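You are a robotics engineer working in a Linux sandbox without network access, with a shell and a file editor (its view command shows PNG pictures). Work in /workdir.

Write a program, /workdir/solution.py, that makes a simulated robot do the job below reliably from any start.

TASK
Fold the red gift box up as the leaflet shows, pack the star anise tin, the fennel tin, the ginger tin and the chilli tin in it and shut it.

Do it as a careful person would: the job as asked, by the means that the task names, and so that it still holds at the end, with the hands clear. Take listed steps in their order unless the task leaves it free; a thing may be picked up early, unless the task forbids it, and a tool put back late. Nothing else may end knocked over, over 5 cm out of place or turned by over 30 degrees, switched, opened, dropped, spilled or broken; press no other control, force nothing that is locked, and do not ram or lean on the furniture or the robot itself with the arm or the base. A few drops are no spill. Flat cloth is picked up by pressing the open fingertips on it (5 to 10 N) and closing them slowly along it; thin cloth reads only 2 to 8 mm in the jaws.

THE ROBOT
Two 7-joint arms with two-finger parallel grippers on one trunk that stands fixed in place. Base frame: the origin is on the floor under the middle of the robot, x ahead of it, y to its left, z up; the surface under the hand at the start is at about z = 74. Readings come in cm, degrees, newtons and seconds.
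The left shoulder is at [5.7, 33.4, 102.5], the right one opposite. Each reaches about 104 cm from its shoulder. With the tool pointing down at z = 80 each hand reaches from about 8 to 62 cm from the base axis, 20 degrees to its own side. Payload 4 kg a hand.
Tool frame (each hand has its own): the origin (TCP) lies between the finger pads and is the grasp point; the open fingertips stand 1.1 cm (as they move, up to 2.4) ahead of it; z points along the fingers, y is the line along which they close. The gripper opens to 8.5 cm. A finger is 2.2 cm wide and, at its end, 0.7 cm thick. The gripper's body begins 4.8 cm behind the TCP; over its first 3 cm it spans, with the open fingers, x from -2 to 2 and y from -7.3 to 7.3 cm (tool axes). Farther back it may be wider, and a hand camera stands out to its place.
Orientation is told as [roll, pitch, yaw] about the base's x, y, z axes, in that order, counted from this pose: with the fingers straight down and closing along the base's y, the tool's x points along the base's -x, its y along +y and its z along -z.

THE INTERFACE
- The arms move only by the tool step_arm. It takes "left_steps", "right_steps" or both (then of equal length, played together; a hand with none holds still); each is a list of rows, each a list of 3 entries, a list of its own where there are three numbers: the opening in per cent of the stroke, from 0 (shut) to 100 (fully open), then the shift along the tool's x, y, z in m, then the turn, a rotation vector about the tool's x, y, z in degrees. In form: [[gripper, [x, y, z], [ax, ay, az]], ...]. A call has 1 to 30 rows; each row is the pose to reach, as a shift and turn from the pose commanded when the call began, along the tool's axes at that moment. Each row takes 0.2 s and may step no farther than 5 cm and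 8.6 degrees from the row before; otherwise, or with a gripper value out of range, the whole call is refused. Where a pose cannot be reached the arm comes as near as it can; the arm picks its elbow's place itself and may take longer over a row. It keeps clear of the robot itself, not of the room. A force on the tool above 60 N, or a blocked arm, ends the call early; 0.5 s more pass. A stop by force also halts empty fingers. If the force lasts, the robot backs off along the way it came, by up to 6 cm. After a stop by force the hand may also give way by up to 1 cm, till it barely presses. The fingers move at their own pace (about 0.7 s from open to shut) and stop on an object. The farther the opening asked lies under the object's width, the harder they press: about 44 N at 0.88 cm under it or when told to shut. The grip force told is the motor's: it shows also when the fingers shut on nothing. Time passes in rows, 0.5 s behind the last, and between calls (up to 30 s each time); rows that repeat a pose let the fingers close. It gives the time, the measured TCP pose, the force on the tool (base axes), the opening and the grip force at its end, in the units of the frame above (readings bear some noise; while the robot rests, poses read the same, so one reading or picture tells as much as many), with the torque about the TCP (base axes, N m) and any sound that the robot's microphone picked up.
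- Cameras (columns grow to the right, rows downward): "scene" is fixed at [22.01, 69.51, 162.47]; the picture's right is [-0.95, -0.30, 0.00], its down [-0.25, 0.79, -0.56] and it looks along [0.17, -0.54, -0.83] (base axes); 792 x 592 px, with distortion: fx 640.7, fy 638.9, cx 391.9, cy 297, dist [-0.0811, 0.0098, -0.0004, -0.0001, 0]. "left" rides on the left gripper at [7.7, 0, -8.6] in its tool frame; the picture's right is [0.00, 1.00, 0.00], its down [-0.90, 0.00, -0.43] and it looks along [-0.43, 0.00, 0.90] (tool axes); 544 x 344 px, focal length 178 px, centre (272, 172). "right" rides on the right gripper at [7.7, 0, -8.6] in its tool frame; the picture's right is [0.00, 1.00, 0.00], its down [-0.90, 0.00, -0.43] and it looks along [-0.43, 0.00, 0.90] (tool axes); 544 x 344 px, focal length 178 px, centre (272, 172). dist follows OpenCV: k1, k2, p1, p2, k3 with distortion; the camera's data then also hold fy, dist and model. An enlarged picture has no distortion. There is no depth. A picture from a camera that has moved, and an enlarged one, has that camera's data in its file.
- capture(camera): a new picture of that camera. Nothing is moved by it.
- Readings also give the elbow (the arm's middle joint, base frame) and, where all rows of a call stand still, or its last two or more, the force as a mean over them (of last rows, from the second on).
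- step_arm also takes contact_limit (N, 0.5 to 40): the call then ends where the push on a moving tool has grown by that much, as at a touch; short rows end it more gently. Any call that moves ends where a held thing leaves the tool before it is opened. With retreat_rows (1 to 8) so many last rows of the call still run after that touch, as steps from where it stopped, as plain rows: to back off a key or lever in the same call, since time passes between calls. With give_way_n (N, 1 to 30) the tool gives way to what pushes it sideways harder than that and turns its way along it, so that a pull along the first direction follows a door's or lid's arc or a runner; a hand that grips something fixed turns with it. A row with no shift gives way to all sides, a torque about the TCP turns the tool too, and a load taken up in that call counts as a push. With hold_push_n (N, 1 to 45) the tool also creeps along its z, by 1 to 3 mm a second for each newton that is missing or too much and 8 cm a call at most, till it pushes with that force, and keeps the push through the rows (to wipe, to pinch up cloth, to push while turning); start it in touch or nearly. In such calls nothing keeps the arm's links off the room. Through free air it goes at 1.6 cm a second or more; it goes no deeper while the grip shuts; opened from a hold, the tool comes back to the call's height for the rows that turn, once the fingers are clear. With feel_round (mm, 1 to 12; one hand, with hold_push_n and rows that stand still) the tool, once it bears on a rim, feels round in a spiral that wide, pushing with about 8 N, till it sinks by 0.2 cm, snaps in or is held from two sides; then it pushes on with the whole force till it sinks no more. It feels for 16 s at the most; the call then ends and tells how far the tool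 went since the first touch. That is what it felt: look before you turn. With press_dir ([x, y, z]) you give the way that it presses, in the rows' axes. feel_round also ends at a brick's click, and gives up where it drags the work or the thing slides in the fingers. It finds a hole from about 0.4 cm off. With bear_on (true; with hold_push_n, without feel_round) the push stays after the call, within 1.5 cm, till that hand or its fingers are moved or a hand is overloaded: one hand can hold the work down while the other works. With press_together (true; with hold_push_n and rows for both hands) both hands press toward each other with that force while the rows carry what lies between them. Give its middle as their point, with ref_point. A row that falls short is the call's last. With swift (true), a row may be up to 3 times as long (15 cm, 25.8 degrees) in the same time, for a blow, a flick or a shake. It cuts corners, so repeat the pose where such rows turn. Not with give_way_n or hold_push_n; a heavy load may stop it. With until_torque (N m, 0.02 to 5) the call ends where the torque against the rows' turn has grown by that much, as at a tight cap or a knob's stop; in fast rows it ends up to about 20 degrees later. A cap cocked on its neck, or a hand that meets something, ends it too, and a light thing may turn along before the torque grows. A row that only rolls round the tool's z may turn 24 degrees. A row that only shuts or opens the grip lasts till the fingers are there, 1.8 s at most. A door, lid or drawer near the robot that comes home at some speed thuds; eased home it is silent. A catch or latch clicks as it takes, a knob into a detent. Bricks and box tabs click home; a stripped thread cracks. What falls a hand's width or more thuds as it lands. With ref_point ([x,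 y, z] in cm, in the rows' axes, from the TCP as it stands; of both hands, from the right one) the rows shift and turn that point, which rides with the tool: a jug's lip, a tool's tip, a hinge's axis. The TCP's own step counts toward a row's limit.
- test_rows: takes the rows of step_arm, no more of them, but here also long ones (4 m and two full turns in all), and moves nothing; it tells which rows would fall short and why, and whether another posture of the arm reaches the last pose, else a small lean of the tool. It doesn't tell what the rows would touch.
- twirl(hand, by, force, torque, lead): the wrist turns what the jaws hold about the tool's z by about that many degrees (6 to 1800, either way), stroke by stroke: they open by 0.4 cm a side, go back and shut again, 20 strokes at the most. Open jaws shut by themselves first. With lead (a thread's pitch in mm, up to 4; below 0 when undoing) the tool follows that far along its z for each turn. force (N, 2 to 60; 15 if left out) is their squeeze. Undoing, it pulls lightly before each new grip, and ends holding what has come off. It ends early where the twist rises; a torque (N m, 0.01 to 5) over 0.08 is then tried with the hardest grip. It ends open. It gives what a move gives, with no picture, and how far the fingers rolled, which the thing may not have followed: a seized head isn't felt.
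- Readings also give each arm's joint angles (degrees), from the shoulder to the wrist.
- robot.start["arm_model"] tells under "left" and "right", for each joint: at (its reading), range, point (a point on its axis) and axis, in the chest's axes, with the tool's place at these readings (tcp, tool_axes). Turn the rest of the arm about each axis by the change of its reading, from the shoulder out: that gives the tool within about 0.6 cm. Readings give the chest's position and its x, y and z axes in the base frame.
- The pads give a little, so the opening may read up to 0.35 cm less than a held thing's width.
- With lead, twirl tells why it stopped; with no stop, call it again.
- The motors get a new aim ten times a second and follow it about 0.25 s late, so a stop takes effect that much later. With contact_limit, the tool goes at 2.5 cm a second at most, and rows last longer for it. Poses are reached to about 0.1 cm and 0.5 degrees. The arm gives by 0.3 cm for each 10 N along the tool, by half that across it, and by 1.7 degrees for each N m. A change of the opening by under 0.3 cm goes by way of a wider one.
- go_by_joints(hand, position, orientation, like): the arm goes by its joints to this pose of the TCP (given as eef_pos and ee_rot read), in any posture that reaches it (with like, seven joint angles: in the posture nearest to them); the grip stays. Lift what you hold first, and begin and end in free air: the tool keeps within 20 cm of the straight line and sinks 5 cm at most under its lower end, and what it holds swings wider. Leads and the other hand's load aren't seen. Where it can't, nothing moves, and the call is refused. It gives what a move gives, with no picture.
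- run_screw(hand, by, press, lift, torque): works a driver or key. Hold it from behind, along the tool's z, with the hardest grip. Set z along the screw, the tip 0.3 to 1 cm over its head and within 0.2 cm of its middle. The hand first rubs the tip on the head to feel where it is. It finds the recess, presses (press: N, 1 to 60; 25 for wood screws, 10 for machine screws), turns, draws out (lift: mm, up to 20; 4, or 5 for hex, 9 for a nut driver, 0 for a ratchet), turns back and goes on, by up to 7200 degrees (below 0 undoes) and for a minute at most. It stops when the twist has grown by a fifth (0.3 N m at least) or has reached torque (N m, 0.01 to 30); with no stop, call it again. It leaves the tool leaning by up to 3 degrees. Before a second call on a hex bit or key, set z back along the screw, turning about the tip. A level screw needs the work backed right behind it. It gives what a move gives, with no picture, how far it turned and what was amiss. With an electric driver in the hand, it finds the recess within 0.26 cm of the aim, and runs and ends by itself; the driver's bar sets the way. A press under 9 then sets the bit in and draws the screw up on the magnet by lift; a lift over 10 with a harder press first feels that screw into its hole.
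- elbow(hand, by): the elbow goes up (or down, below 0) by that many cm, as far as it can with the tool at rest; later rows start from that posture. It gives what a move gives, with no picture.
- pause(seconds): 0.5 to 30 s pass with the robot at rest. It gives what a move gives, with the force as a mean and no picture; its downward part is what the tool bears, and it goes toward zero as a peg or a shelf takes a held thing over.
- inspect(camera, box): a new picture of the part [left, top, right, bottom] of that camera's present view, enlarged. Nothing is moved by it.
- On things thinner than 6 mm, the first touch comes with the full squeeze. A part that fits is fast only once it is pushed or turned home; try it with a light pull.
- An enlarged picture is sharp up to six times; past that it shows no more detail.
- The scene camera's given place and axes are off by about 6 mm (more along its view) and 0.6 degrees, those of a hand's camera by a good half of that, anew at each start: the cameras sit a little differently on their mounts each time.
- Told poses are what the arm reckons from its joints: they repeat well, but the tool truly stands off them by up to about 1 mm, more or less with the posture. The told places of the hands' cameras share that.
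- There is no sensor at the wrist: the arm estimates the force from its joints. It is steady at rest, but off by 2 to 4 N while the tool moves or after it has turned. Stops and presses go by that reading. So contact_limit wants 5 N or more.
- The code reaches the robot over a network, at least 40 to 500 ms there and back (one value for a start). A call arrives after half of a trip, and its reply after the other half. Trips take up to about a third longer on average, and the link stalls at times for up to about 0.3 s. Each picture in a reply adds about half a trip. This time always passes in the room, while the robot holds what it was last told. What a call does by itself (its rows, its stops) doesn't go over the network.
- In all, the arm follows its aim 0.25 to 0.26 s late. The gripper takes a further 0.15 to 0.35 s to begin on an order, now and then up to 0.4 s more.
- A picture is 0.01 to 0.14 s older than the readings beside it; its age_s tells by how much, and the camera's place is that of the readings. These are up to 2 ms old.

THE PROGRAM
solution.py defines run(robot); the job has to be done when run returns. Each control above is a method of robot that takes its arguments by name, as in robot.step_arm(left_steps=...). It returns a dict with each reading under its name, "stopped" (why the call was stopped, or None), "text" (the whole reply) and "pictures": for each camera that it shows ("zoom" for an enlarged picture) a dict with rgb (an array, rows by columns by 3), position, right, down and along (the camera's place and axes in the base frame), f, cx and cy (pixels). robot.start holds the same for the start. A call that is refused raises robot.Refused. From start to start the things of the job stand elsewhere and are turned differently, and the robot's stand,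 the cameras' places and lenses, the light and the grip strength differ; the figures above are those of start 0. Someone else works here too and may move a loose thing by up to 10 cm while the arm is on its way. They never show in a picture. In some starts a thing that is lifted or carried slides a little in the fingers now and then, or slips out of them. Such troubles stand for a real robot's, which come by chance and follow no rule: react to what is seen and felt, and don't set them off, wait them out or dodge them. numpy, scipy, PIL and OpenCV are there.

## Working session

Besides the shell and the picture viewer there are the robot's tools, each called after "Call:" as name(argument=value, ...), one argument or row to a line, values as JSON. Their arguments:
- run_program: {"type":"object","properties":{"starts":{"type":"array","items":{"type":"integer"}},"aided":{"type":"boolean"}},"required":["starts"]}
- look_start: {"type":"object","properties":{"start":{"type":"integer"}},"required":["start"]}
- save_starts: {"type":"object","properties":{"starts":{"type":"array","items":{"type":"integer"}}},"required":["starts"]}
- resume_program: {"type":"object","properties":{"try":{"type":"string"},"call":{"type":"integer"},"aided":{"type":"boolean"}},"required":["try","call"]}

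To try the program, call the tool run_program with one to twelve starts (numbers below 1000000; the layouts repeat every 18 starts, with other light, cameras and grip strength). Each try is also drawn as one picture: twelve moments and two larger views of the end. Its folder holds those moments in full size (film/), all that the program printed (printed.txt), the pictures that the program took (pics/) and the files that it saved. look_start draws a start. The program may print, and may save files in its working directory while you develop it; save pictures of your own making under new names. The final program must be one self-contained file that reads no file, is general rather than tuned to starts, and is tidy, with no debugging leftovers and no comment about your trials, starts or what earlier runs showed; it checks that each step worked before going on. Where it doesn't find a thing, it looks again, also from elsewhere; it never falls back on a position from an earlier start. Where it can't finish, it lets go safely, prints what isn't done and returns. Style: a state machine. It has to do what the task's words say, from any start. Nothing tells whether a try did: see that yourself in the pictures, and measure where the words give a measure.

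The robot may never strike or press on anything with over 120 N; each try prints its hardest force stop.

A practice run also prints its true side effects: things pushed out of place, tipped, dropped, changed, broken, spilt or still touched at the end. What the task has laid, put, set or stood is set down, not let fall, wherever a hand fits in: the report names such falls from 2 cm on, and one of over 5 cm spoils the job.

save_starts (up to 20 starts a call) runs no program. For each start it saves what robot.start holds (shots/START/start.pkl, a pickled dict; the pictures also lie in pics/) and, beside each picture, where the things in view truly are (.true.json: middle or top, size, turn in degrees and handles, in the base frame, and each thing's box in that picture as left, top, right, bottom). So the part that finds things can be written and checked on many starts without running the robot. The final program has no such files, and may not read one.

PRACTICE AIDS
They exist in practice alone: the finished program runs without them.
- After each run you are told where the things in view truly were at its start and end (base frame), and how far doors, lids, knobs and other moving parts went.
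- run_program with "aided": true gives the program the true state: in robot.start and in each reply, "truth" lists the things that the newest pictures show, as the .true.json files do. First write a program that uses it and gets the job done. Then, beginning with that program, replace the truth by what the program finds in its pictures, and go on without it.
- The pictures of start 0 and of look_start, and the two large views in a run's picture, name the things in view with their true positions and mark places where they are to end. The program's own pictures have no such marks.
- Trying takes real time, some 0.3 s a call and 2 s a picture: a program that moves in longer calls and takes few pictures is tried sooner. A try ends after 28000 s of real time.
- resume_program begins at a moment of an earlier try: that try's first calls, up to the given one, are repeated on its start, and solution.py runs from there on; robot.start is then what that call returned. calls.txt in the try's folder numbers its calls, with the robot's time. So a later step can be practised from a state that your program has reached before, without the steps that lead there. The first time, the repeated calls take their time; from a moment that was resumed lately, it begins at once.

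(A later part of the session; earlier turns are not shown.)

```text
truly, at the end (base frame, cm): red gift box right wall top middle [44.1, 6.8, 80.3], turned to 89.1 degrees (shut 90.0, open 0.0); red gift box left wall top middle [44.2, 26.8, 80.2], turned to 92.1 degrees (shut 90.0, open 0.0); red gift box right front ear middle [40.5, 6.8, 77.2], turned to 89.5 degrees (shut 90.0, open 0.0); red gift box right lid wing middle [44.1, 7.7, 77.8], turned to 90.6 degrees (shut 90.0, open 0.0); red gift box right outer wall middle [44.1, 6.5, 77.2], turned to 89.5 degrees (shut 90.0, open 0.0); red gift box left front ear middle [40.6, 26.9, 77.2], turned to 89.5 degrees (shut 90.0, open 0.0); red gift box left lid wing middle [44.2, 26.0, 77.8], turned to 89.9 degrees (shut 90.0, open 0.0); red gift box left outer wall middle [44.2, 27.2, 77.2], turned to 89.6 degrees (shut 90.0, open 0.0); red gift box left inner wall middle [44.2, 26.5, 77.2], turned to 87.2 degrees (shut 90.0, open 0.0); red gift box lid middle [44.1, 16.8, 80.0], turned to 91.0 degrees (shut 90.0, open 0.0); red gift box front wall middle [37.8, 16.9, 77.2], turned to 86.8 degrees (shut 90.0, open 0.0); red gift box tuck flap middle [38.2, 16.9, 77.1], turned to 88.6 degrees (shut 90.0, open 0.0); red gift box back wall middle [50.2, 16.8, 77.2], turned to 91.2 degrees (shut 90.0, open 0.0); spice tray middle [38.4, -25.8, 74.6], turned -87.0 degrees; red t-shirt middle [63.8, -28.2, 78.8], its own corners (two of the hem, then the upper outer ends) [[73.2, -27.4, 74.7], [62.8, -30.1, 74.6], [71.9, -15.3, 75.6], [70.7, -34.2, 74.5]], the middle of its top edge [52.8, -25.0, 74.9], 12% lying open; leaflet middle [81.2, 25.6, 87.3], turned -82.0 degrees
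truly, parts that move: red gift box front wall turns from 90 (shut) to 0 (open) degrees: 0 at the start, 0 to 160.4 on the way, 86.8 at the end; red gift box left front ear turns from 90 (shut) to 0 (open) degrees: -0 at the start, -76.4 to 155.4 on the way, 89.5 at the end; red gift box left outer wall turns from 90 (shut) to 0 (open) degrees: 0 at the start, -0.1 to 90.4 on the way, 89.6 at the end; red gift box right front ear turns from 90 (shut) to 0 (open) degrees: -0 at the start, -76.4 to 151.9 on the way, 89.5 at the end; red gift box left wall top turns from 90 (shut) to 0 (open) degrees: 0 at the start, -0.7 to 99 on the way, 92.1 at the end; red gift box right outer wall turns from 90 (shut) to 0 (open) degrees: 0 at the start, -0.1 to 90.6 on the way, 89.5 at the end; red gift box back wall turns from 90 (shut) to 0 (open) degrees: -0 at the start, -0 to 91.3 on the way, 91.2 at the end; red gift box left inner wall turns from 90 (shut) to 0 (open) degrees: 0 at the start, 0 to 112.7 on the way, 87.2 at the end
Trying to raise the front wall: stopped in row 4 (right hand): the force on the tool passed its limit at 60 N (the readings are from after the stop); 
The box is folded, packed and shut.

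start 4: the program ran to its end; ended at 1261 s after 489 calls; force stops 0; side effects: none; picture: runs/059_start4/film.png
truly, at the start (base frame, cm): red gift box middle [43.6, 14.6, 74.1], turned -124.0 degrees; star anise tin middle [42.5, -41.2, 76.0], turned -163.0 degrees; red gift box inside top [44.0, 14.4, 74.3], turned -124.0 degrees; fennel tin middle [47.8, -35.5, 76.0], turned -138.0 degrees; ginger tin middle [36.8, -35.8, 76.0], turned -113.0 degrees; chilli tin middle [42.2, -30.2, 76.0], turned -88.0 degrees; red gift box right wall top middle [34.3, 0.6, 74.1], turned to 0.0 degrees (shut 90.0, open 0.0); red gift box right outer wall middle [36.2, 3.5, 74.1], turned to 0.0 degrees (shut 90.0, open 0.0); red gift box right inner wall middle [32.4, -2.1, 74.1], turned to 0.0 degrees (shut 90.0, open 0.0); red gift box right back ear middle [44.1, -1.0, 74.1], turned to 0.0 degrees (shut 90.0, open 0.0); red gift box right front ear middle [29.0, 9.1, 74.1], turned to -0.0 degrees (shut 90.0, open 0.0); red gift box right lid wing middle [52.5, -5.2, 74.1], turned to 0.0 degrees (shut 90.0, open 0.0); red gift box back wall middle [51.3, 9.5, 74.1], turned to -0.0 degrees (shut 90.0, open 0.0); red gift box front wall middle [36.0, 19.7, 74.1], turned to 0.0 degrees (shut 90.0, open 0.0); spice tray middle [42.3, -35.7, 74.6], turned -133.0 degrees; red gift box lid middle [58.8, 4.4, 74.1], turned to -0.0 degrees (shut 90.0, open 0.0)
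truly, at the end (base frame, cm): red gift box middle [44.2, 16.4, 74.1], turned -91.0 degrees; red gift box right wall top middle [44.0, 6.4, 80.3], turned to 87.7 degrees (shut 90.0, open 0.0); red gift box left wall top middle [44.4, 26.4, 80.2], turned to 91.4 degrees (shut 90.0, open 0.0); red gift box right lid wing middle [44.0, 7.3, 77.8], turned to 91.2 degrees (shut 90.0, open 0.0); red gift box right front ear middle [40.4, 6.5, 77.3], turned to 89.5 degrees (shut 90.0, open 0.0); red gift box right outer wall middle [44.0, 6.1, 77.2], turned to 89.5 degrees (shut 90.0, open 0.0); red gift box left front ear middle [40.8, 26.5, 77.3], turned to 89.5 degrees (shut 90.0, open 0.0); red gift box left lid wing middle [44.4, 25.5, 77.8], turned to 92.5 degrees (shut 90.0, open 0.0); red gift box left outer wall middle [44.4, 26.8, 77.2], turned to 89.5 degrees (shut 90.0, open 0.0); red gift box left inner wall middle [44.4, 26.1, 77.2], turned to 88.0 degrees (shut 90.0, open 0.0); red gift box lid middle [44.2, 16.4, 80.1], turned to 90.4 degrees (shut 90.0, open 0.0); red gift box tuck flap middle [38.3, 16.5, 77.2], turned to 89.1 degrees (shut 90.0, open 0.0); red gift box front wall middle [37.9, 16.6, 77.2], turned to 86.0 degrees (shut 90.0, open 0.0); red gift box back wall middle [50.3, 16.3, 77.2], turned to 91.2 degrees (shut 90.0, open 0.0); spice tray middle [42.3, -35.7, 74.6], turned -133.0 degrees
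truly, parts that move: red gift box right wall top turns from 90 (shut) to 0 (open) degrees: 0 at the start, -0.6 to 97.7 on the way, 87.7 at the end; red gift box right outer wall turns from 90 (shut) to 0 (open) degrees: 0 at the start, 0 to 92 on the way, 89.5 at the end; red gift box right inner wall turns from 90 (shut) to 0 (open) degrees: 0 at the start, 0 to 113.8 on the way, 91.6 at the end; red gift box right back ear turns from 90 (shut) to 0 (open) degrees: 0 at the start, -5.3 to 155.3 on the way, 89.6 at the end; red gift box right front ear turns from 90 (shut) to 0 (open) degrees: -0 at the start, -76.7 to 149.7 on the way, 89.5 at the end; red gift box right lid wing turns from 90 (shut) to 0 (open) degrees: 0 at the start, -1.4 to 164 on the way, 91.2 at the end; red gift box back wall turns from 90 (shut) to 0 (open) degrees: -0 at the start, -0 to 91.2 on the way, 91.2 at the end; red gift box front wall turns from 90 (shut) to 0 (open) degrees: 0 at the start, 0 to 160.5 on the way, 86 at the end
Trying to fold and lock the right side wall: the tabs did not click
Trying to fold and lock the right side wall: the tabs did not click
The box is folded, packed and shut.

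start 5: the program ran to its end; ended at 1163 s after 419 calls; force stops 0; side effects: none; picture: runs/059_start5/film.png
truly, at the start (base frame, cm): red gift box middle [46.0, 31.6, 74.1], turned -83.0 degrees; star anise tin middle [50.6, -23.6, 76.0], turned -164.0 degrees; red gift box inside top [46.4, 31.7, 74.3], turned -83.0 degrees; fennel tin middle [56.1, -18.0, 76.0], turned -139.0 degrees; ginger tin middle [45.0, -18.1, 76.0], turned -114.0 degrees; chilli tin middle [50.5, -12.5, 76.0], turned -89.0 degrees; spice tray middle [50.5, -18.0, 74.6], turned -134.0 degrees; red gift box right outer wall middle [47.5, 18.3, 74.1], turned to 0.0 degrees (shut 90.0, open 0.0); red gift box back wall middle [55.1, 32.7, 74.1], turned to -0.0 degrees (shut 90.0, open 0.0); red gift box right back ear middle [56.5, 20.1, 74.1], turned to 0.0 degrees (shut 90.0, open 0.0); red gift box front wall middle [36.8, 30.5, 74.1], turned to 0.0 degrees (shut 90.0, open 0.0); red gift box right wall top middle [47.9, 15.0, 74.1], turned to 0.0 degrees (shut 90.0, open 0.0); red gift box right front ear middle [38.5, 17.9, 74.1], turned to -0.0 degrees (shut 90.0, open 0.0); red gift box right inner wall middle [48.3, 11.7, 74.1], turned to 0.0 degrees (shut 90.0, open 0.0); red t-shirt middle [78.8, -23.2, 78.8], its own corners (two of the hem, then the upper outer ends) [[88.2, -22.4, 74.7], [77.8, -25.1, 74.6], [86.9, -10.3, 75.6], [85.7, -29.2, 74.5]], the middle of its top edge [67.8, -20.0, 74.9], 12% lying open; red gift box lid middle [64.1, 33.8, 74.1], turned to 0.0 degrees (shut 90.0, open 0.0)
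truly, at the end (base frame, cm): red gift box middle [43.9, 16.2, 74.1], turned -90.0 degrees; red gift box right wall top middle [44.0, 6.2, 80.3], turned to 89.4 degrees (shut 90.0, open 0.0); red gift box left wall top middle [43.9, 26.3, 80.2], turned to 92.1 degrees (shut 90.0, open 0.0); red gift box right front ear middle [40.4, 6.2, 77.2], turned to 89.5 degrees (shut 90.0, open 0.0); red gift box right lid wing middle [44.0, 7.0, 77.8], turned to 89.0 degrees (shut 90.0, open 0.0); red gift box right outer wall middle [44.0, 5.9, 77.2], turned to 89.5 degrees (shut 90.0, open 0.0); red gift box left front ear middle [40.3, 26.2, 77.2], turned to 89.5 degrees (shut 90.0, open 0.0); red gift box left lid wing middle [43.9, 25.5, 77.8], turned to 89.7 degrees (shut 90.0, open 0.0); red gift box left outer wall middle [43.9, 26.6, 77.2], turned to 89.6 degrees (shut 90.0, open 0.0); red gift box left inner wall middle [43.9, 25.9, 77.2], turned to 87.3 degrees (shut 90.0, open 0.0); red gift box lid middle [44.0, 16.2, 80.0], turned to 91.0 degrees (shut 90.0, open 0.0); red gift box front wall middle [37.6, 16.2, 77.2], turned to 86.1 degrees (shut 90.0, open 0.0); red gift box tuck flap middle [38.0, 16.2, 77.1], turned to 88.5 degrees (shut 90.0, open 0.0); red gift box back wall middle [50.0, 16.3, 77.2], turned to 91.2 degrees (shut 90.0, open 0.0); spice tray middle [50.5, -18.1, 74.6], turned -134.0 degrees
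truly, parts that move: red gift box right outer wall turns from 90 (shut) to 0 (open) degrees: 0 at the start, -0.1 to 91.2 on the way, 89.5 at the end; red gift box back wall turns from 90 (shut) to 0 (open) degrees: -0 at the start, -0 to 91.3 on the way, 91.2 at the end; red gift box right back ear turns from 90 (shut) to 0 (open) degrees: 0 at the start, -4.2 to 156.2 on the way, 89.6 at the end; red gift box front wall turns from 90 (shut) to 0 (open) degrees: 0 at the start, 0 to 160.7 on the way, 86.1 at the end; red gift box right wall top turns from 90 (shut) to 0 (open) degrees: 0 at the start, -0.7 to 98.7 on the way, 89.4 at the end; red gift box right front ear turns from 90 (shut) to 0 (open) degrees: -0 at the start, -77.2 to 151.8 on the way, 89.5 at the end; red gift box right inner wall turns from 90 (shut) to 0 (open) degrees: 0 at the start, 0 to 110 on the way, 89.9 at the end; red gift box lid turns from 90 (shut) to 0 (open) degrees: 0 at the start, -41.4 to 91 on the way, 91 at the end
Trying to pack the chilli tin: the chilli tin is no longer where it was
The box is folded, packed and shut.

start 6: the program ran to its end; ended at 1094 s after 417 calls; force stops 0; side effects: none; picture: runs/059_start6/film.png
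truly, at the start (base frame, cm): red gift box middle [31.2, 26.7, 74.1], turned -91.0 degrees; star anise tin middle [42.8, -4.3, 76.0], turned -35.0 degrees; red gift box inside top [31.6, 26.7, 74.3], turned -91.0 degrees; fennel tin middle [35.0, -3.7, 76.0], turned -10.0 degrees; ginger tin middle [42.2, -12.1, 76.0], turned 15.0 degrees; chilli tin middle [34.4, -11.4, 76.0], turned 40.0 degrees; red gift box lid middle [49.4, 26.5, 74.1], turned to -0.0 degrees (shut 90.0, open 0.0); red gift box back wall middle [40.4, 26.6, 74.1], turned to -0.0 degrees (shut 90.0, open 0.0); red t-shirt middle [63.8, -28.2, 78.8], its own corners (two of the hem, then the upper outer ends) [[73.2, -27.4, 74.7], [62.8, -30.1, 74.6], [71.9, -15.3, 75.6], [70.7, -34.2, 74.5]], the middle of its top edge [52.8, -25.0, 74.9], 12% lying open; red gift box left lid wing middle [49.6, 38.0, 74.1], turned to 0.0 degrees (shut 90.0, open 0.0); red gift box left back ear middle [40.3, 39.3, 74.1], turned to 0.0 degrees (shut 90.0, open 0.0); red gift box tuck flap middle [58.1, 26.4, 74.1], turned to -0.0 degrees (shut 90.0, open 0.0); spice tray middle [38.6, -7.9, 74.6], turned -5.0 degrees; red gift box right lid wing middle [49.4, 15.0, 74.1], turned to 0.0 degrees (shut 90.0, open 0.0); red gift box right back ear middle [40.1, 13.9, 74.1], turned to 0.0 degrees (shut 90.0, open 0.0); red gift box left outer wall middle [31.3, 40.1, 74.1], turned to 0.0 degrees (shut 90.0, open 0.0)
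truly, at the end (base frame, cm): red gift box middle [44.4, 17.2, 74.1], turned -92.0 degrees; red gift box right wall top middle [44.1, 7.2, 80.3], turned to 89.6 degrees (shut 90.0, open 0.0); red gift box left wall top middle [44.7, 27.2, 80.2], turned to 91.9 degrees (shut 90.0, open 0.0); red gift box right front ear middle [40.5, 7.3, 77.2], turned to 89.5 degrees (shut 90.0, open 0.0); red gift box right outer wall middle [44.1, 6.9, 77.2], turned to 89.5 degrees (shut 90.0, open 0.0); red gift box right lid wing middle [44.1, 8.1, 77.8], turned to 92.1 degrees (shut 90.0, open 0.0); red gift box left front ear middle [41.1, 27.3, 77.2], turned to 89.5 degrees (shut 90.0, open 0.0); red gift box left lid wing middle [44.7, 26.5, 77.8], turned to 89.1 degrees (shut 90.0, open 0.0); red gift box left outer wall middle [44.7, 27.6, 77.2], turned to 89.6 degrees (shut 90.0, open 0.0); red gift box left inner wall middle [44.7, 26.9, 77.2], turned to 87.4 degrees (shut 90.0, open 0.0); spice tray middle [38.6, -7.9, 74.6], turned -5.0 degrees; red gift box lid middle [44.4, 17.2, 80.0], turned to 90.9 degrees (shut 90.0, open 0.0); red gift box front wall middle [38.1, 17.4, 77.2], turned to 86.7 degrees (shut 90.0, open 0.0); red gift box tuck flap middle [38.5, 17.4, 77.1], turned to 88.6 degrees (shut 90.0, open 0.0); red gift box back wall middle [50.5, 17.0, 77.2], turned to 91.3 degrees (shut 90.0, open 0.0); red t-shirt middle [63.8, -28.2, 78.8], its own corners (two of the hem, then the upper outer ends) [[73.2, -27.4, 74.7], [62.8, -30.1, 74.6], [71.9, -15.3, 75.6], [70.7, -34.2, 74.5]], the middle of its top edge [52.8, -25.0, 74.9], 12% lying open
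truly, parts that move: red gift box lid turns from 90 (shut) to 0 (open) degrees: -0 at the start, -40.8 to 91 on the way, 90.9 at the end; red gift box back wall turns from 90 (shut) to 0 (open) degrees: -0 at the start, -0 to 91.3 on the way, 91.3 at the end; red gift box left lid wing turns from 90 (shut) to 0 (open) degrees: 0 at the start, 0 to 164.4 on the way, 89.1 at the end; red gift box left back ear turns from 90 (shut) to 0 (open) degrees: 0 at the start, -24.7 to 155.5 on the way, 89.5 at the end; red gift box tuck flap turns from 90 (shut) to 0 (open) degrees: -0 at the start, -0.2 to 109.5 on the way, 88.6 at the end; red gift box right lid wing turns from 90 (shut) to 0 (open) degrees: 0 at the start, 0 to 163.8 on the way, 92.1 at the end; red gift box right back ear turns from 90 (shut) to 0 (open) degrees: 0 at the start, -4.5 to 155.5 on the way, 89.6 at the end; red gift box left outer wall turns from 90 (shut) to 0 (open) degrees: 0 at the start, -0.1 to 90.5 on the way, 89.6 at the end
Trying to pack the ginger tin: the ginger tin is no longer where it was
The box is folded, packed and shut.

start 7: the program ran to its end; ended at 1356 s after 443 calls; force stops 0; side effects: none; picture: runs/059_start7/film.png
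truly, at the start (base frame, cm): red gift box middle [35.9, 22.3, 74.1], turned -88.0 degrees; star anise tin middle [29.3, -10.4, 76.0], turned 66.0 degrees; red gift box inside top [36.3, 22.3, 74.3], turned -88.0 degrees; fennel tin middle [30.2, -18.2, 76.0], turned 91.0 degrees; ginger tin middle [37.1, -9.5, 76.0], turned 116.0 degrees; chilli tin middle [37.9, -17.3, 76.0], turned 141.0 degrees; red gift box left lid wing middle [53.8, 34.4, 74.1], turned to 0.0 degrees (shut 90.0, open 0.0); red gift box lid middle [54.1, 23.0, 74.1], turned to -0.0 degrees (shut 90.0, open 0.0); red gift box tuck flap middle [62.8, 23.3, 74.1], turned to -0.0 degrees (shut 90.0, open 0.0); red gift box left back ear middle [44.5, 35.3, 74.1], turned to 0.0 degrees (shut 90.0, open 0.0); red gift box back wall middle [45.1, 22.6, 74.1], turned to -0.0 degrees (shut 90.0, open 0.0); leaflet middle [79.8, 20.7, 87.3], turned -98.0 degrees; red gift box right lid wing middle [54.7, 11.5, 74.1], turned to 0.0 degrees (shut 90.0, open 0.0); red gift box left outer wall middle [35.4, 35.7, 74.1], turned to 0.0 degrees (shut 90.0, open 0.0); red t-shirt middle [63.8, -33.3, 78.8], its own corners (two of the hem, then the upper outer ends) [[73.2, -32.4, 74.7], [62.8, -35.2, 74.6], [71.9, -20.3, 75.6], [70.7, -39.2, 74.5]], the middle of its top edge [52.8, -30.0, 74.9], 12% lying open; red gift box left wall top middle [35.2, 39.0, 74.1], turned to 0.0 degrees (shut 90.0, open 0.0)
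truly, at the end (base frame, cm): red gift box middle [44.0, 16.0, 74.1], turned -90.0 degrees; star anise tin middle [47.2, 19.5, 75.9], turned 104.0 degrees; red gift box inside top [44.4, 16.0, 74.3], turned -90.0 degrees; fennel tin middle [30.6, -17.8, 76.6], turned 168.0 degrees; ginger tin middle [36.8, -10.7, 76.6], turned 81.0 degrees; chilli tin middle [47.1, 12.8, 75.9], turned 161.0 degrees; red gift box left lid wing middle [50.6, 25.2, 86.7], turned to 89.4 degrees (shut 90.0, open 0.0); red gift box tuck flap middle [53.2, 16.0, 93.7], turned to 53.1 degrees (shut 90.0, open 0.0); red gift box left wall top middle [44.0, 26.0, 80.2], turned to 92.2 degrees (shut 90.0, open 0.0); red gift box lid middle [52.7, 16.0, 85.9], turned to -14.6 degrees (shut 90.0, open 0.0); red gift box left outer wall middle [44.0, 26.4, 77.2], turned to 89.5 degrees (shut 90.0, open 0.0); red gift box left front ear middle [40.4, 26.0, 77.2], turned to 89.5 degrees (shut 90.0, open 0.0); red gift box left inner wall middle [44.0, 25.7, 77.2], turned to 87.1 degrees (shut 90.0, open 0.0); red gift box left back ear middle [47.7, 26.0, 77.3], turned to 89.5 degrees (shut 90.0, open 0.0); red gift box front wall middle [37.7, 16.0, 77.2], turned to 87.1 degrees (shut 90.0, open 0.0); red gift box right lid wing middle [50.6, 6.8, 86.7], turned to 89.4 degrees (shut 90.0, open 0.0)
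truly, parts that move: red gift box left lid wing turns from 90 (shut) to 0 (open) degrees: 0 at the start, 0 to 163.8 on the way, 89.4 at the end; red gift box lid turns from 90 (shut) to 0 (open) degrees: -0 at the start, -41.3 to 0.1 on the way, -14.6 at the end; red gift box tuck flap turns from 90 (shut) to 0 (open) degrees: -0 at the start, -0 to 110.3 on the way, 53.1 at the end; red gift box left back ear turns from 90 (shut) to 0 (open) degrees: 0 at the start, -25.7 to 153.5 on the way, 89.5 at the end; red gift box back wall turns from 90 (shut) to 0 (open) degrees: -0 at the start, -0 to 91.2 on the way, 84.7 at the end; red gift box right lid wing turns from 90 (shut) to 0 (open) degrees: 0 at the start, -0.3 to 163.8 on the way, 89.4 at the end; red gift box left outer wall turns from 90 (shut) to 0 (open) degrees: 0 at the start, -0.1 to 90.5 on the way, 89.5 at the end; red gift box left wall top turns from 90 (shut) to 0 (open) degrees: 0 at the start, -0.7 to 99.3 on the way, 92.2 at the end
Trying to pack the fennel tin: the fennel tin is no longer where it was
Trying to pack the ginger tin: no tin is to be seen
Trying to pack the ginger tin: no tin is to be seen
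Trying to pack the ginger tin: no tin is to be seen
Trying to pack the ginger tin: no tin is to be seen

start 8: the program ran to its end; ended at 1194 s after 426 calls; force stops 1, the hardest at 60 N; side effects: none; picture: runs/059_start8/film.png
truly, at the start (base frame, cm): red gift box middle [49.9, 16.7, 74.1], turned 27.0 degrees; star anise tin middle [38.6, -21.4, 76.0], turned 22.0 degrees; red gift box inside top [49.7, 17.1, 74.3], turned 27.0 degrees; fennel tin middle [33.8, -27.5, 76.0], turned 47.0 degrees; ginger tin middle [44.8, -26.2, 76.0], turned 72.0 degrees; chilli tin middle [40.0, -32.3, 76.0], turned 97.0 degrees; spice tray middle [39.3, -26.9, 74.6], turned 52.0 degrees; red gift box front wall middle [54.0, 8.5, 74.1], turned to 0.0 degrees (shut 90.0, open 0.0); red gift box left front ear middle [42.6, 2.9, 74.1], turned to -0.0 degrees (shut 90.0, open 0.0); red gift box right front ear middle [65.3, 14.4, 74.1], turned to -0.0 degrees (shut 90.0, open 0.0); red t-shirt middle [68.8, -38.2, 78.8], its own corners (two of the hem, then the upper outer ends) [[78.2, -37.4, 74.7], [67.8, -40.1, 74.6], [76.9, -25.3, 75.6], [75.7, -44.2, 74.5]], the middle of its top edge [57.8, -35.0, 74.9], 12% lying open; red gift box left outer wall middle [37.9, 10.7, 74.1], turned to 0.0 degrees (shut 90.0, open 0.0); leaflet middle [82.0, 13.1, 87.3], turned -92.0 degrees; red gift box right outer wall middle [61.8, 22.8, 74.1], turned to 0.0 degrees (shut 90.0, open 0.0); red gift box left wall top middle [34.9, 9.2, 74.1], turned to 0.0 degrees (shut 90.0, open 0.0); red gift box back wall middle [45.7, 25.0, 74.1], turned to -0.0 degrees (shut 90.0, open 0.0)
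truly, at the end (base frame, cm): red gift box middle [44.0, 16.2, 74.1], turned -90.0 degrees; red gift box right wall top middle [44.0, 6.2, 80.3], turned to 89.0 degrees (shut 90.0, open 0.0); red gift box left wall top middle [44.0, 26.2, 80.2], turned to 92.2 degrees (shut 90.0, open 0.0); red gift box right lid wing middle [44.0, 7.0, 77.8], turned to 89.5 degrees (shut 90.0, open 0.0); red gift box right front ear middle [40.5, 6.2, 77.2], turned to 89.5 degrees (shut 90.0, open 0.0); red gift box right outer wall middle [44.0, 5.8, 77.2], turned to 89.5 degrees (shut 90.0, open 0.0); red gift box left lid wing middle [44.0, 25.4, 77.8], turned to 89.0 degrees (shut 90.0, open 0.0); red gift box left front ear middle [40.5, 26.2, 77.2], turned to 89.5 degrees (shut 90.0, open 0.0); red gift box left outer wall middle [44.0, 26.5, 77.2], turned to 89.6 degrees (shut 90.0, open 0.0); red gift box left inner wall middle [44.0, 25.8, 77.2], turned to 87.1 degrees (shut 90.0, open 0.0); red gift box lid middle [44.1, 16.2, 80.0], turned to 90.8 degrees (shut 90.0, open 0.0); red gift box front wall middle [37.7, 16.2, 77.2], turned to 87.2 degrees (shut 90.0, open 0.0); red gift box tuck flap middle [38.1, 16.2, 77.1], turned to 88.7 degrees (shut 90.0, open 0.0); red gift box back wall middle [50.1, 16.2, 77.2], turned to 91.2 degrees (shut 90.0, open 0.0); spice tray middle [39.3, -26.9, 74.6], turned 52.0 degrees
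truly, parts that move: red gift box front wall turns from 90 (shut) to 0 (open) degrees: 0 at the start, 0 to 160.1 on the way, 87.2 at the end; red gift box left front ear turns from 90 (shut) to 0 (open) degrees: -0 at the start, -75.4 to 154.9 on the way, 89.5 at the end; red gift box right front ear turns from 90 (shut) to 0 (open) degrees: -0 at the start, -75.4 to 153.9 on the way, 89.5 at the end; red gift box left outer wall turns from 90 (shut) to 0 (open) degrees: 0 at the start, -0.1 to 90.4 on the way, 89.6 at the end; red gift box right outer wall turns from 90 (shut) to 0 (open) degrees: 0 at the start, -0.1 to 90.5 on the way, 89.5 at the end; red gift box left wall top turns from 90 (shut) to 0 (open) degrees: 0 at the start, -0.7 to 97.1 on the way, 92.2 at the end; red gift box back wall turns from 90 (shut) to 0 (open) degrees: -0 at the start, -0 to 91.2 on the way, 91.2 at the end; red gift box lid turns from 90 (shut) to 0 (open) degrees: 0 at the start, -40.8 to 90.8 on the way, 90.8 at the end
Trying to raise the front wall: stopped in row 2 (right hand): the force on the tool passed its limit at 60 N (the readings are from after the stop); 
The box is folded, packed and shut.

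start 9: the program ran to its end; ended at 1223 s after 397 calls; force stops 0; side effects: none; picture: runs/059_start9/film.png
truly, at the start (base frame, cm): red gift box middle [34.9, 14.9, 74.1], turned -89.0 degrees; star anise tin middle [36.5, -24.9, 76.0], turned -101.0 degrees; red gift box inside top [35.3, 15.0, 74.3], turned -89.0 degrees; fennel tin middle [34.0, -17.6, 76.0], turned -76.0 degrees; ginger tin middle [29.2, -27.4, 76.0], turned -51.0 degrees; chilli tin middle [26.7, -20.1, 76.0], turned -26.0 degrees; red t-shirt middle [63.8, -38.3, 78.8], its own corners (two of the hem, then the upper outer ends) [[73.2, -37.4, 74.7], [62.8, -40.2, 74.6], [71.9, -25.3, 75.6], [70.7, -44.2, 74.5]], the middle of its top edge [52.8, -35.0, 74.9], 12% lying open; red gift box lid middle [53.2, 15.4, 74.1], turned to -0.0 degrees (shut 90.0, open 0.0); red gift box back wall middle [44.2, 15.2, 74.1], turned to -0.0 degrees (shut 90.0, open 0.0); red gift box tuck flap middle [61.9, 15.6, 74.1], turned to -0.0 degrees (shut 90.0, open 0.0); red gift box left lid wing middle [53.0, 26.9, 74.1], turned to 0.0 degrees (shut 90.0, open 0.0); red gift box right lid wing middle [53.6, 3.9, 74.1], turned to 0.0 degrees (shut 90.0, open 0.0); leaflet middle [75.7, 10.8, 87.3], turned -91.0 degrees; red gift box left back ear middle [43.7, 27.9, 74.1], turned to 0.0 degrees (shut 90.0, open 0.0); red gift box right back ear middle [44.3, 2.4, 74.1], turned to 0.0 degrees (shut 90.0, open 0.0); washing tub middle [74.0, -36.0, 78.2], turned -90.0 degrees
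truly, at the end (base frame, cm): red gift box middle [44.1, 16.4, 74.1], turned -90.0 degrees; red gift box right wall top middle [44.1, 6.3, 80.3], turned to 82.7 degrees (shut 90.0, open 0.0); red gift box left wall top middle [44.1, 26.4, 80.2], turned to 92.2 degrees (shut 90.0, open 0.0); red gift box right front ear middle [40.5, 6.4, 77.2], turned to 89.5 degrees (shut 90.0, open 0.0); red gift box right lid wing middle [44.0, 7.1, 77.8], turned to 89.3 degrees (shut 90.0, open 0.0); red gift box right outer wall middle [44.1, 6.0, 77.2], turned to 89.6 degrees (shut 90.0, open 0.0); red gift box right inner wall middle [44.1, 6.7, 77.3], turned to 96.6 degrees (shut 90.0, open 0.0); red gift box left front ear middle [40.5, 26.4, 77.2], turned to 89.5 degrees (shut 90.0, open 0.0); red gift box left lid wing middle [44.1, 25.5, 77.8], turned to 92.2 degrees (shut 90.0, open 0.0); red gift box left outer wall middle [44.1, 26.7, 77.2], turned to 89.6 degrees (shut 90.0, open 0.0); red gift box left inner wall middle [44.1, 26.0, 77.2], turned to 87.2 degrees (shut 90.0, open 0.0); red gift box lid middle [44.1, 16.4, 80.0], turned to 90.9 degrees (shut 90.0, open 0.0); red gift box front wall middle [37.8, 16.4, 77.2], turned to 87.3 degrees (shut 90.0, open 0.0); red gift box tuck flap middle [38.2, 16.4, 77.1], turned to 88.6 degrees (shut 90.0, open 0.0); red gift box back wall middle [50.2, 16.4, 77.2], turned to 91.3 degrees (shut 90.0, open 0.0); spice tray middle [31.6, -22.5, 74.6], turned -71.0 degrees
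truly, parts that move: red gift box lid turns from 90 (shut) to 0 (open) degrees: -0 at the start, -40.7 to 91 on the way, 90.9 at the end; red gift box back wall turns from 90 (shut) to 0 (open) degrees: -0 at the start, -0 to 91.3 on the way, 91.3 at the end; red gift box tuck flap turns from 90 (shut) to 0 (open) degrees: -0 at the start, -0.5 to 109 on the way, 88.6 at the end; red gift box left lid wing turns from 90 (shut) to 0 (open) degrees: 0 at the start, 0 to 163.4 on the way, 92.2 at the end; red gift box right lid wing turns from 90 (shut) to 0 (open) degrees: 0 at the start, -1 to 163 on the way, 89.3 at the end; red gift box left back ear turns from 90 (shut) to 0 (open) degrees: 0 at the start, -24.6 to 155.1 on the way, 89.5 at the end; red gift box right back ear turns from 90 (shut) to 0 (open) degrees: 0 at the start, -4.8 to 152.3 on the way, 89.6 at the end; red gift box left outer wall turns from 90 (shut) to 0 (open) degrees: 0 at the start, -0.1 to 90.4 on the way, 89.6 at the end
The box is folded, packed and shut.

start 10: the program ran to its end; ended at 1228 s after 440 calls; force stops 1, the hardest at 60 N; side effects: none; picture: runs/059_start10/film.png
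truly, at the start (base frame, cm): red gift box middle [43.7, 15.6, 74.1], turned 18.0 degrees; star anise tin middle [27.6, -19.5, 76.0], turned 70.0 degrees; red gift box inside top [43.6, 16.0, 74.3], turned 18.0 degrees; fennel tin middle [28.9, -27.2, 76.0], turned 95.0 degrees; ginger tin middle [35.3, -18.2, 76.0], turned 120.0 degrees; chilli tin middle [36.6, -25.9, 76.0], turned 145.0 degrees; red t-shirt middle [63.8, -33.3, 78.8], its own corners (two of the hem, then the upper outer ends) [[73.2, -32.4, 74.7], [62.8, -35.2, 74.6], [71.9, -20.3, 75.6], [70.7, -39.2, 74.5]], the middle of its top edge [52.8, -30.0, 74.9], 12% lying open; spice tray middle [32.1, -22.7, 74.6], turned 100.0 degrees; red gift box front wall middle [46.5, 6.8, 74.1], turned to 0.0 degrees (shut 90.0, open 0.0); red gift box left front ear middle [34.4, 3.1, 74.1], turned to -0.0 degrees (shut 90.0, open 0.0); red gift box right front ear middle [58.6, 10.8, 74.1], turned to -0.0 degrees (shut 90.0, open 0.0); red gift box left outer wall middle [31.0, 11.5, 74.1], turned to 0.0 degrees (shut 90.0, open 0.0); red gift box right outer wall middle [56.5, 19.7, 74.1], turned to 0.0 degrees (shut 90.0, open 0.0); red gift box back wall middle [40.9, 24.4, 74.1], turned to -0.0 degrees (shut 90.0, open 0.0); red gift box left wall top middle [27.7, 10.5, 74.1], turned to 0.0 degrees (shut 90.0, open 0.0); washing tub middle [74.0, -31.0, 78.2], turned -90.0 degrees
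truly, at the end (base frame, cm): red gift box middle [44.0, 16.2, 74.1], turned -90.0 degrees; red gift box right wall top middle [44.0, 6.1, 80.3], turned to 89.3 degrees (shut 90.0, open 0.0); red gift box left wall top middle [44.1, 26.2, 80.2], turned to 91.3 degrees (shut 90.0, open 0.0); red gift box right front ear middle [40.4, 6.2, 77.3], turned to 89.5 degrees (shut 90.0, open 0.0); red gift box right outer wall middle [44.0, 5.8, 77.2], turned to 89.5 degrees (shut 90.0, open 0.0); red gift box right lid wing middle [44.0, 7.0, 77.8], turned to 91.5 degrees (shut 90.0, open 0.0); red gift box left front ear middle [40.4, 26.2, 77.3], turned to 89.5 degrees (shut 90.0, open 0.0); red gift box left lid wing middle [44.1, 25.3, 77.8], turned to 91.7 degrees (shut 90.0, open 0.0); red gift box left outer wall middle [44.1, 26.5, 77.2], turned to 89.5 degrees (shut 90.0, open 0.0); red gift box left inner wall middle [44.1, 25.8, 77.2], turned to 88.0 degrees (shut 90.0, open 0.0); red gift box lid middle [44.1, 16.2, 80.0], turned to 90.9 degrees (shut 90.0, open 0.0); red gift box front wall middle [37.7, 16.2, 77.2], turned to 86.0 degrees (shut 90.0, open 0.0); red gift box tuck flap middle [38.1, 16.2, 77.1], turned to 88.6 degrees (shut 90.0, open 0.0); red gift box back wall middle [50.1, 16.1, 77.2], turned to 91.3 degrees (shut 90.0, open 0.0); spice tray middle [32.1, -22.7, 74.6], turned 100.0 degrees; red t-shirt middle [63.8, -33.3, 78.8], its own corners (two of the hem, then the upper outer ends) [[73.2, -32.4, 74.7], [62.8, -35.2, 74.6], [71.9, -20.3, 75.6], [70.7, -39.2, 74.5]], the middle of its top edge [52.8, -30.0, 74.9], 12% lying open
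truly, parts that move: red gift box front wall turns from 90 (shut) to 0 (open) degrees: 0 at the start, 0 to 160.6 on the way, 86 at the end; red gift box left front ear turns from 90 (shut) to 0 (open) degrees: -0 at the start, -77.1 to 155 on the way, 89.5 at the end; red gift box right front ear turns from 90 (shut) to 0 (open) degrees: -0 at the start, -77.1 to 151.3 on the way, 89.5 at the end; red gift box left outer wall turns from 90 (shut) to 0 (open) degrees: 0 at the start, -0.1 to 90.4 on the way, 89.5 at the end; red gift box right outer wall turns from 90 (shut) to 0 (open) degrees: 0 at the start, -0.1 to 91.3 on the way, 89.5 at the end; red gift box back wall turns from 90 (shut) to 0 (open) degrees: -0 at the start, -0 to 91.3 on the way, 91.3 at the end; red gift box left wall top turns from 90 (shut) to 0 (open) degrees: 0 at the start, -0.8 to 96.2 on the way, 91.3 at the end; red gift box lid turns from 90 (shut) to 0 (open) degrees: 0 at the start, -41.3 to 91 on the way, 90.9 at the end
Trying to raise the front wall: stopped in row 4 (right hand): the force on the tool passed its limit at 60 N (the readings are from after the stop); 
Trying to raise the front wall: stopped in row 1 (right hand): the arm was blocked (forearm on the robot's body); the commanded pose is now the measur
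The box is folded, packed and shut.

start 11: the program ran to its end; ended at 1236 s after 407 calls; force stops 0; side effects: none; picture: runs/059_start11/film.png
truly, at the start (base frame, cm): red gift box middle [41.9, 4.0, 74.1], turned -45.0 degrees; star anise tin middle [33.6, -34.6, 76.0], turned -145.0 degrees; red gift box inside top [42.2, 4.3, 74.3], turned -45.0 degrees; fennel tin middle [36.9, -27.5, 76.0], turned -120.0 degrees; ginger tin middle [26.5, -31.4, 76.0], turned -95.0 degrees; chilli tin middle [29.8, -24.3, 76.0], turned -70.0 degrees; red t-shirt middle [63.8, -38.2, 78.8], its own corners (two of the hem, then the upper outer ends) [[73.2, -37.4, 74.7], [62.8, -40.1, 74.6], [71.9, -25.3, 75.6], [70.7, -44.2, 74.5]], the middle of its top edge [52.8, -35.0, 74.9], 12% lying open; red gift box front wall middle [35.5, -2.5, 74.1], turned to 0.0 degrees (shut 90.0, open 0.0); red gift box left front ear middle [26.5, 6.5, 74.1], turned to -0.0 degrees (shut 90.0, open 0.0); red gift box left outer wall middle [32.4, 13.4, 74.1], turned to 0.0 degrees (shut 90.0, open 0.0); red gift box back wall middle [48.4, 10.6, 74.1], turned to -0.0 degrees (shut 90.0, open 0.0); red gift box left wall top middle [30.0, 15.8, 74.1], turned to 0.0 degrees (shut 90.0, open 0.0); red gift box right front ear middle [44.6, -11.4, 74.1], turned to -0.0 degrees (shut 90.0, open 0.0); red gift box right outer wall middle [51.5, -5.4, 74.1], turned to 0.0 degrees (shut 90.0, open 0.0); red gift box left back ear middle [39.2, 19.4, 74.1], turned to 0.0 degrees (shut 90.0, open 0.0); red gift box left inner wall middle [27.6, 18.2, 74.1], turned to 0.0 degrees (shut 90.0, open 0.0)
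truly, at the end (base frame, cm): red gift box middle [44.0, 16.2, 74.1], turned -91.0 degrees; red gift box right wall top middle [43.9, 6.2, 80.3], turned to 89.2 degrees (shut 90.0, open 0.0); red gift box left wall top middle [44.1, 26.2, 80.2], turned to 91.7 degrees (shut 90.0, open 0.0); red gift box right lid wing middle [43.9, 7.1, 77.8], turned to 91.6 degrees (shut 90.0, open 0.0); red gift box right front ear middle [40.4, 6.2, 77.2], turned to 89.5 degrees (shut 90.0, open 0.0); red gift box right outer wall middle [43.9, 5.9, 77.2], turned to 89.5 degrees (shut 90.0, open 0.0); red gift box left lid wing middle [44.0, 25.3, 77.8], turned to 92.2 degrees (shut 90.0, open 0.0); red gift box left front ear middle [40.5, 26.3, 77.2], turned to 89.5 degrees (shut 90.0, open 0.0); red gift box left outer wall middle [44.1, 26.6, 77.2], turned to 89.6 degrees (shut 90.0, open 0.0); red gift box left inner wall middle [44.1, 25.9, 77.2], turned to 87.7 degrees (shut 90.0, open 0.0); red gift box lid middle [44.0, 16.2, 80.1], turned to 90.4 degrees (shut 90.0, open 0.0); red gift box tuck flap middle [38.1, 16.3, 77.2], turned to 89.1 degrees (shut 90.0, open 0.0); red gift box front wall middle [37.7, 16.3, 77.2], turned to 87.7 degrees (shut 90.0, open 0.0); red gift box back wall middle [50.1, 16.2, 77.2], turned to 91.2 degrees (shut 90.0, open 0.0); spice tray middle [31.7, -29.5, 74.6], turned -115.0 degrees; leaflet middle [79.0, 16.8, 87.3], turned -100.0 degrees
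truly, parts that move: red gift box front wall turns from 90 (shut) to 0 (open) degrees: 0 at the start, 0 to 160.3 on the way, 87.7 at the end; red gift box left front ear turns from 90 (shut) to 0 (open) degrees: -0 at the start, -76.2 to 155.9 on the way, 89.5 at the end; red gift box left outer wall turns from 90 (shut) to 0 (open) degrees: 0 at the start, -0.1 to 90.5 on the way, 89.6 at the end; red gift box back wall turns from 90 (shut) to 0 (open) degrees: -0 at the start, -0 to 91.2 on the way, 91.2 at the end; red gift box left wall top turns from 90 (shut) to 0 (open) degrees: 0 at the start, -0.7 to 96.9 on the way, 91.7 at the end; red gift box right front ear turns from 90 (shut) to 0 (open) degrees: -0 at the start, -76.2 to 154.9 on the way, 89.5 at the end; red gift box right outer wall turns from 90 (shut) to 0 (open) degrees: 0 at the start, -0.5 to 90.5 on the way, 89.5 at the end; red gift box left back ear turns from 90 (shut) to 0 (open) degrees: 0 at the start, -25.1 to 154.1 on the way, 89.5 at the end
The box is folded, packed and shut.

start 12: the program ran to its end; ended at 978 s after 355 calls; force stops 1, the hardest at 60 N; side effects: gift box left back ear is still touched; gift box right side is still touched; gift box right inner is still touched; picture: runs/059_start12/film.png
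truly, at the start (base frame, cm): red gift box middle [50.1, 19.1, 74.1], turned 13.0 degrees; star anise tin middle [41.0, -17.6, 76.0], turned -33.0 degrees; red gift box inside top [50.0, 19.5, 74.3], turned 13.0 degrees; fennel tin middle [33.2, -17.2, 76.0], turned -8.0 degrees; ginger tin middle [40.5, -25.4, 76.0], turned 17.0 degrees; chilli tin middle [32.7, -24.9, 76.0], turned 42.0 degrees; red gift box front wall middle [52.1, 10.2, 74.1], turned to 0.0 degrees (shut 90.0, open 0.0); red gift box back wall middle [48.0, 28.1, 74.1], turned to -0.0 degrees (shut 90.0, open 0.0); red t-shirt middle [68.8, -23.3, 78.8], its own corners (two of the hem, then the upper outer ends) [[78.2, -22.4, 74.7], [67.8, -25.2, 74.6], [76.9, -10.3, 75.6], [75.7, -29.2, 74.5]], the middle of its top edge [57.8, -20.0, 74.9], 12% lying open; red gift box right outer wall middle [63.1, 22.1, 74.1], turned to 0.0 degrees (shut 90.0, open 0.0); red gift box right front ear middle [64.5, 13.2, 74.1], turned to -0.0 degrees (shut 90.0, open 0.0); red gift box left outer wall middle [37.0, 16.1, 74.1], turned to 0.0 degrees (shut 90.0, open 0.0); spice tray middle [36.8, -21.3, 74.6], turned -3.0 degrees; red gift box left front ear middle [39.7, 7.4, 74.1], turned to -0.0 degrees (shut 90.0, open 0.0); red gift box right wall top middle [66.4, 22.9, 74.1], turned to 0.0 degrees (shut 90.0, open 0.0); red gift box right back ear middle [60.4, 30.8, 74.1], turned to 0.0 degrees (shut 90.0, open 0.0)
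truly, at the end (base frame, cm): red gift box middle [43.3, 28.8, 74.2], turned -90.0 degrees; star anise tin middle [41.0, -17.6, 76.0], turned -33.0 degrees; red gift box inside top [43.7, 28.8, 74.3], turned -90.0 degrees; fennel tin middle [33.2, -17.2, 76.0], turned -8.0 degrees; ginger tin middle [40.5, -25.4, 76.0], turned 17.0 degrees; chilli tin middle [32.7, -24.9, 76.0], turned 42.0 degrees; red gift box right inner wall middle [43.2, 19.1, 77.3], turned to 95.8 degrees (shut 90.0, open 0.0); red gift box right outer wall middle [43.2, 18.5, 77.2], turned to 90.4 degrees (shut 90.0, open 0.0); red gift box left back ear middle [46.8, 39.2, 77.0], turned to 80.4 degrees (shut 90.0, open 0.0); red gift box right wall top middle [43.2, 18.8, 80.3], turned to 84.7 degrees (shut 90.0, open 0.0); red gift box right front ear middle [39.6, 18.8, 77.2], turned to 90.0 degrees (shut 90.0, open 0.0); red gift box right back ear middle [46.6, 18.7, 77.0], turned to 89.9 degrees (shut 90.0, open 0.0); red gift box left front ear middle [39.8, 39.1, 77.2], turned to 83.9 degrees (shut 90.0, open 0.0); red gift box left outer wall middle [43.4, 42.2, 74.2], turned to 0.2 degrees (shut 90.0, open 0.0); red gift box left wall top middle [43.4, 45.5, 74.2], turned to -0.5 degrees (shut 90.0, open 0.0); red gift box left lid wing middle [49.3, 40.2, 86.4], turned to 0.1 degrees (shut 90.0, open 0.0)
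truly, parts that move: red gift box front wall turns from 90 (shut) to 0 (open) degrees: 0 at the start, 0 to 160.2 on the way, 86.7 at the end; red gift box back wall turns from 90 (shut) to 0 (open) degrees: -0 at the start, -0 to 91.1 on the way, 91 at the end; red gift box right outer wall turns from 90 (shut) to 0 (open) degrees: 0 at the start, -0.1 to 90.7 on the way, 90.4 at the end; red gift box right front ear turns from 90 (shut) to 0 (open) degrees: -0 at the start, -75.7 to 152.7 on the way, 90 at the end; red gift box left outer wall turns from 90 (shut) to 0 (open) degrees: 0 at the start, 0 to 0.3 on the way, 0.2 at the end; red gift box left front ear turns from 90 (shut) to 0 (open) degrees: -0 at the start, -75.7 to 153.9 on the way, 83.9 at the end; red gift box right wall top turns from 90 (shut) to 0 (open) degrees: 0 at the start, -0.7 to 98.1 on the way, 84.7 at the end; red gift box right back ear turns from 90 (shut) to 0 (open) degrees: 0 at the start, -5.5 to 155.6 on the way, 89.9 at the end
Trying to raise the front wall: stopped in row 4 (right hand): the force on the tool passed its limit at 60 N (the readings are from after the stop); 
Trying to fold and lock the right side wall: the tabs did not click
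Trying to fold and lock the right side wall: the tabs did not click
Trying to fold and lock the right side wall: the tabs did not click
Trying to fold and lock the right side wall: the tabs did not click
```

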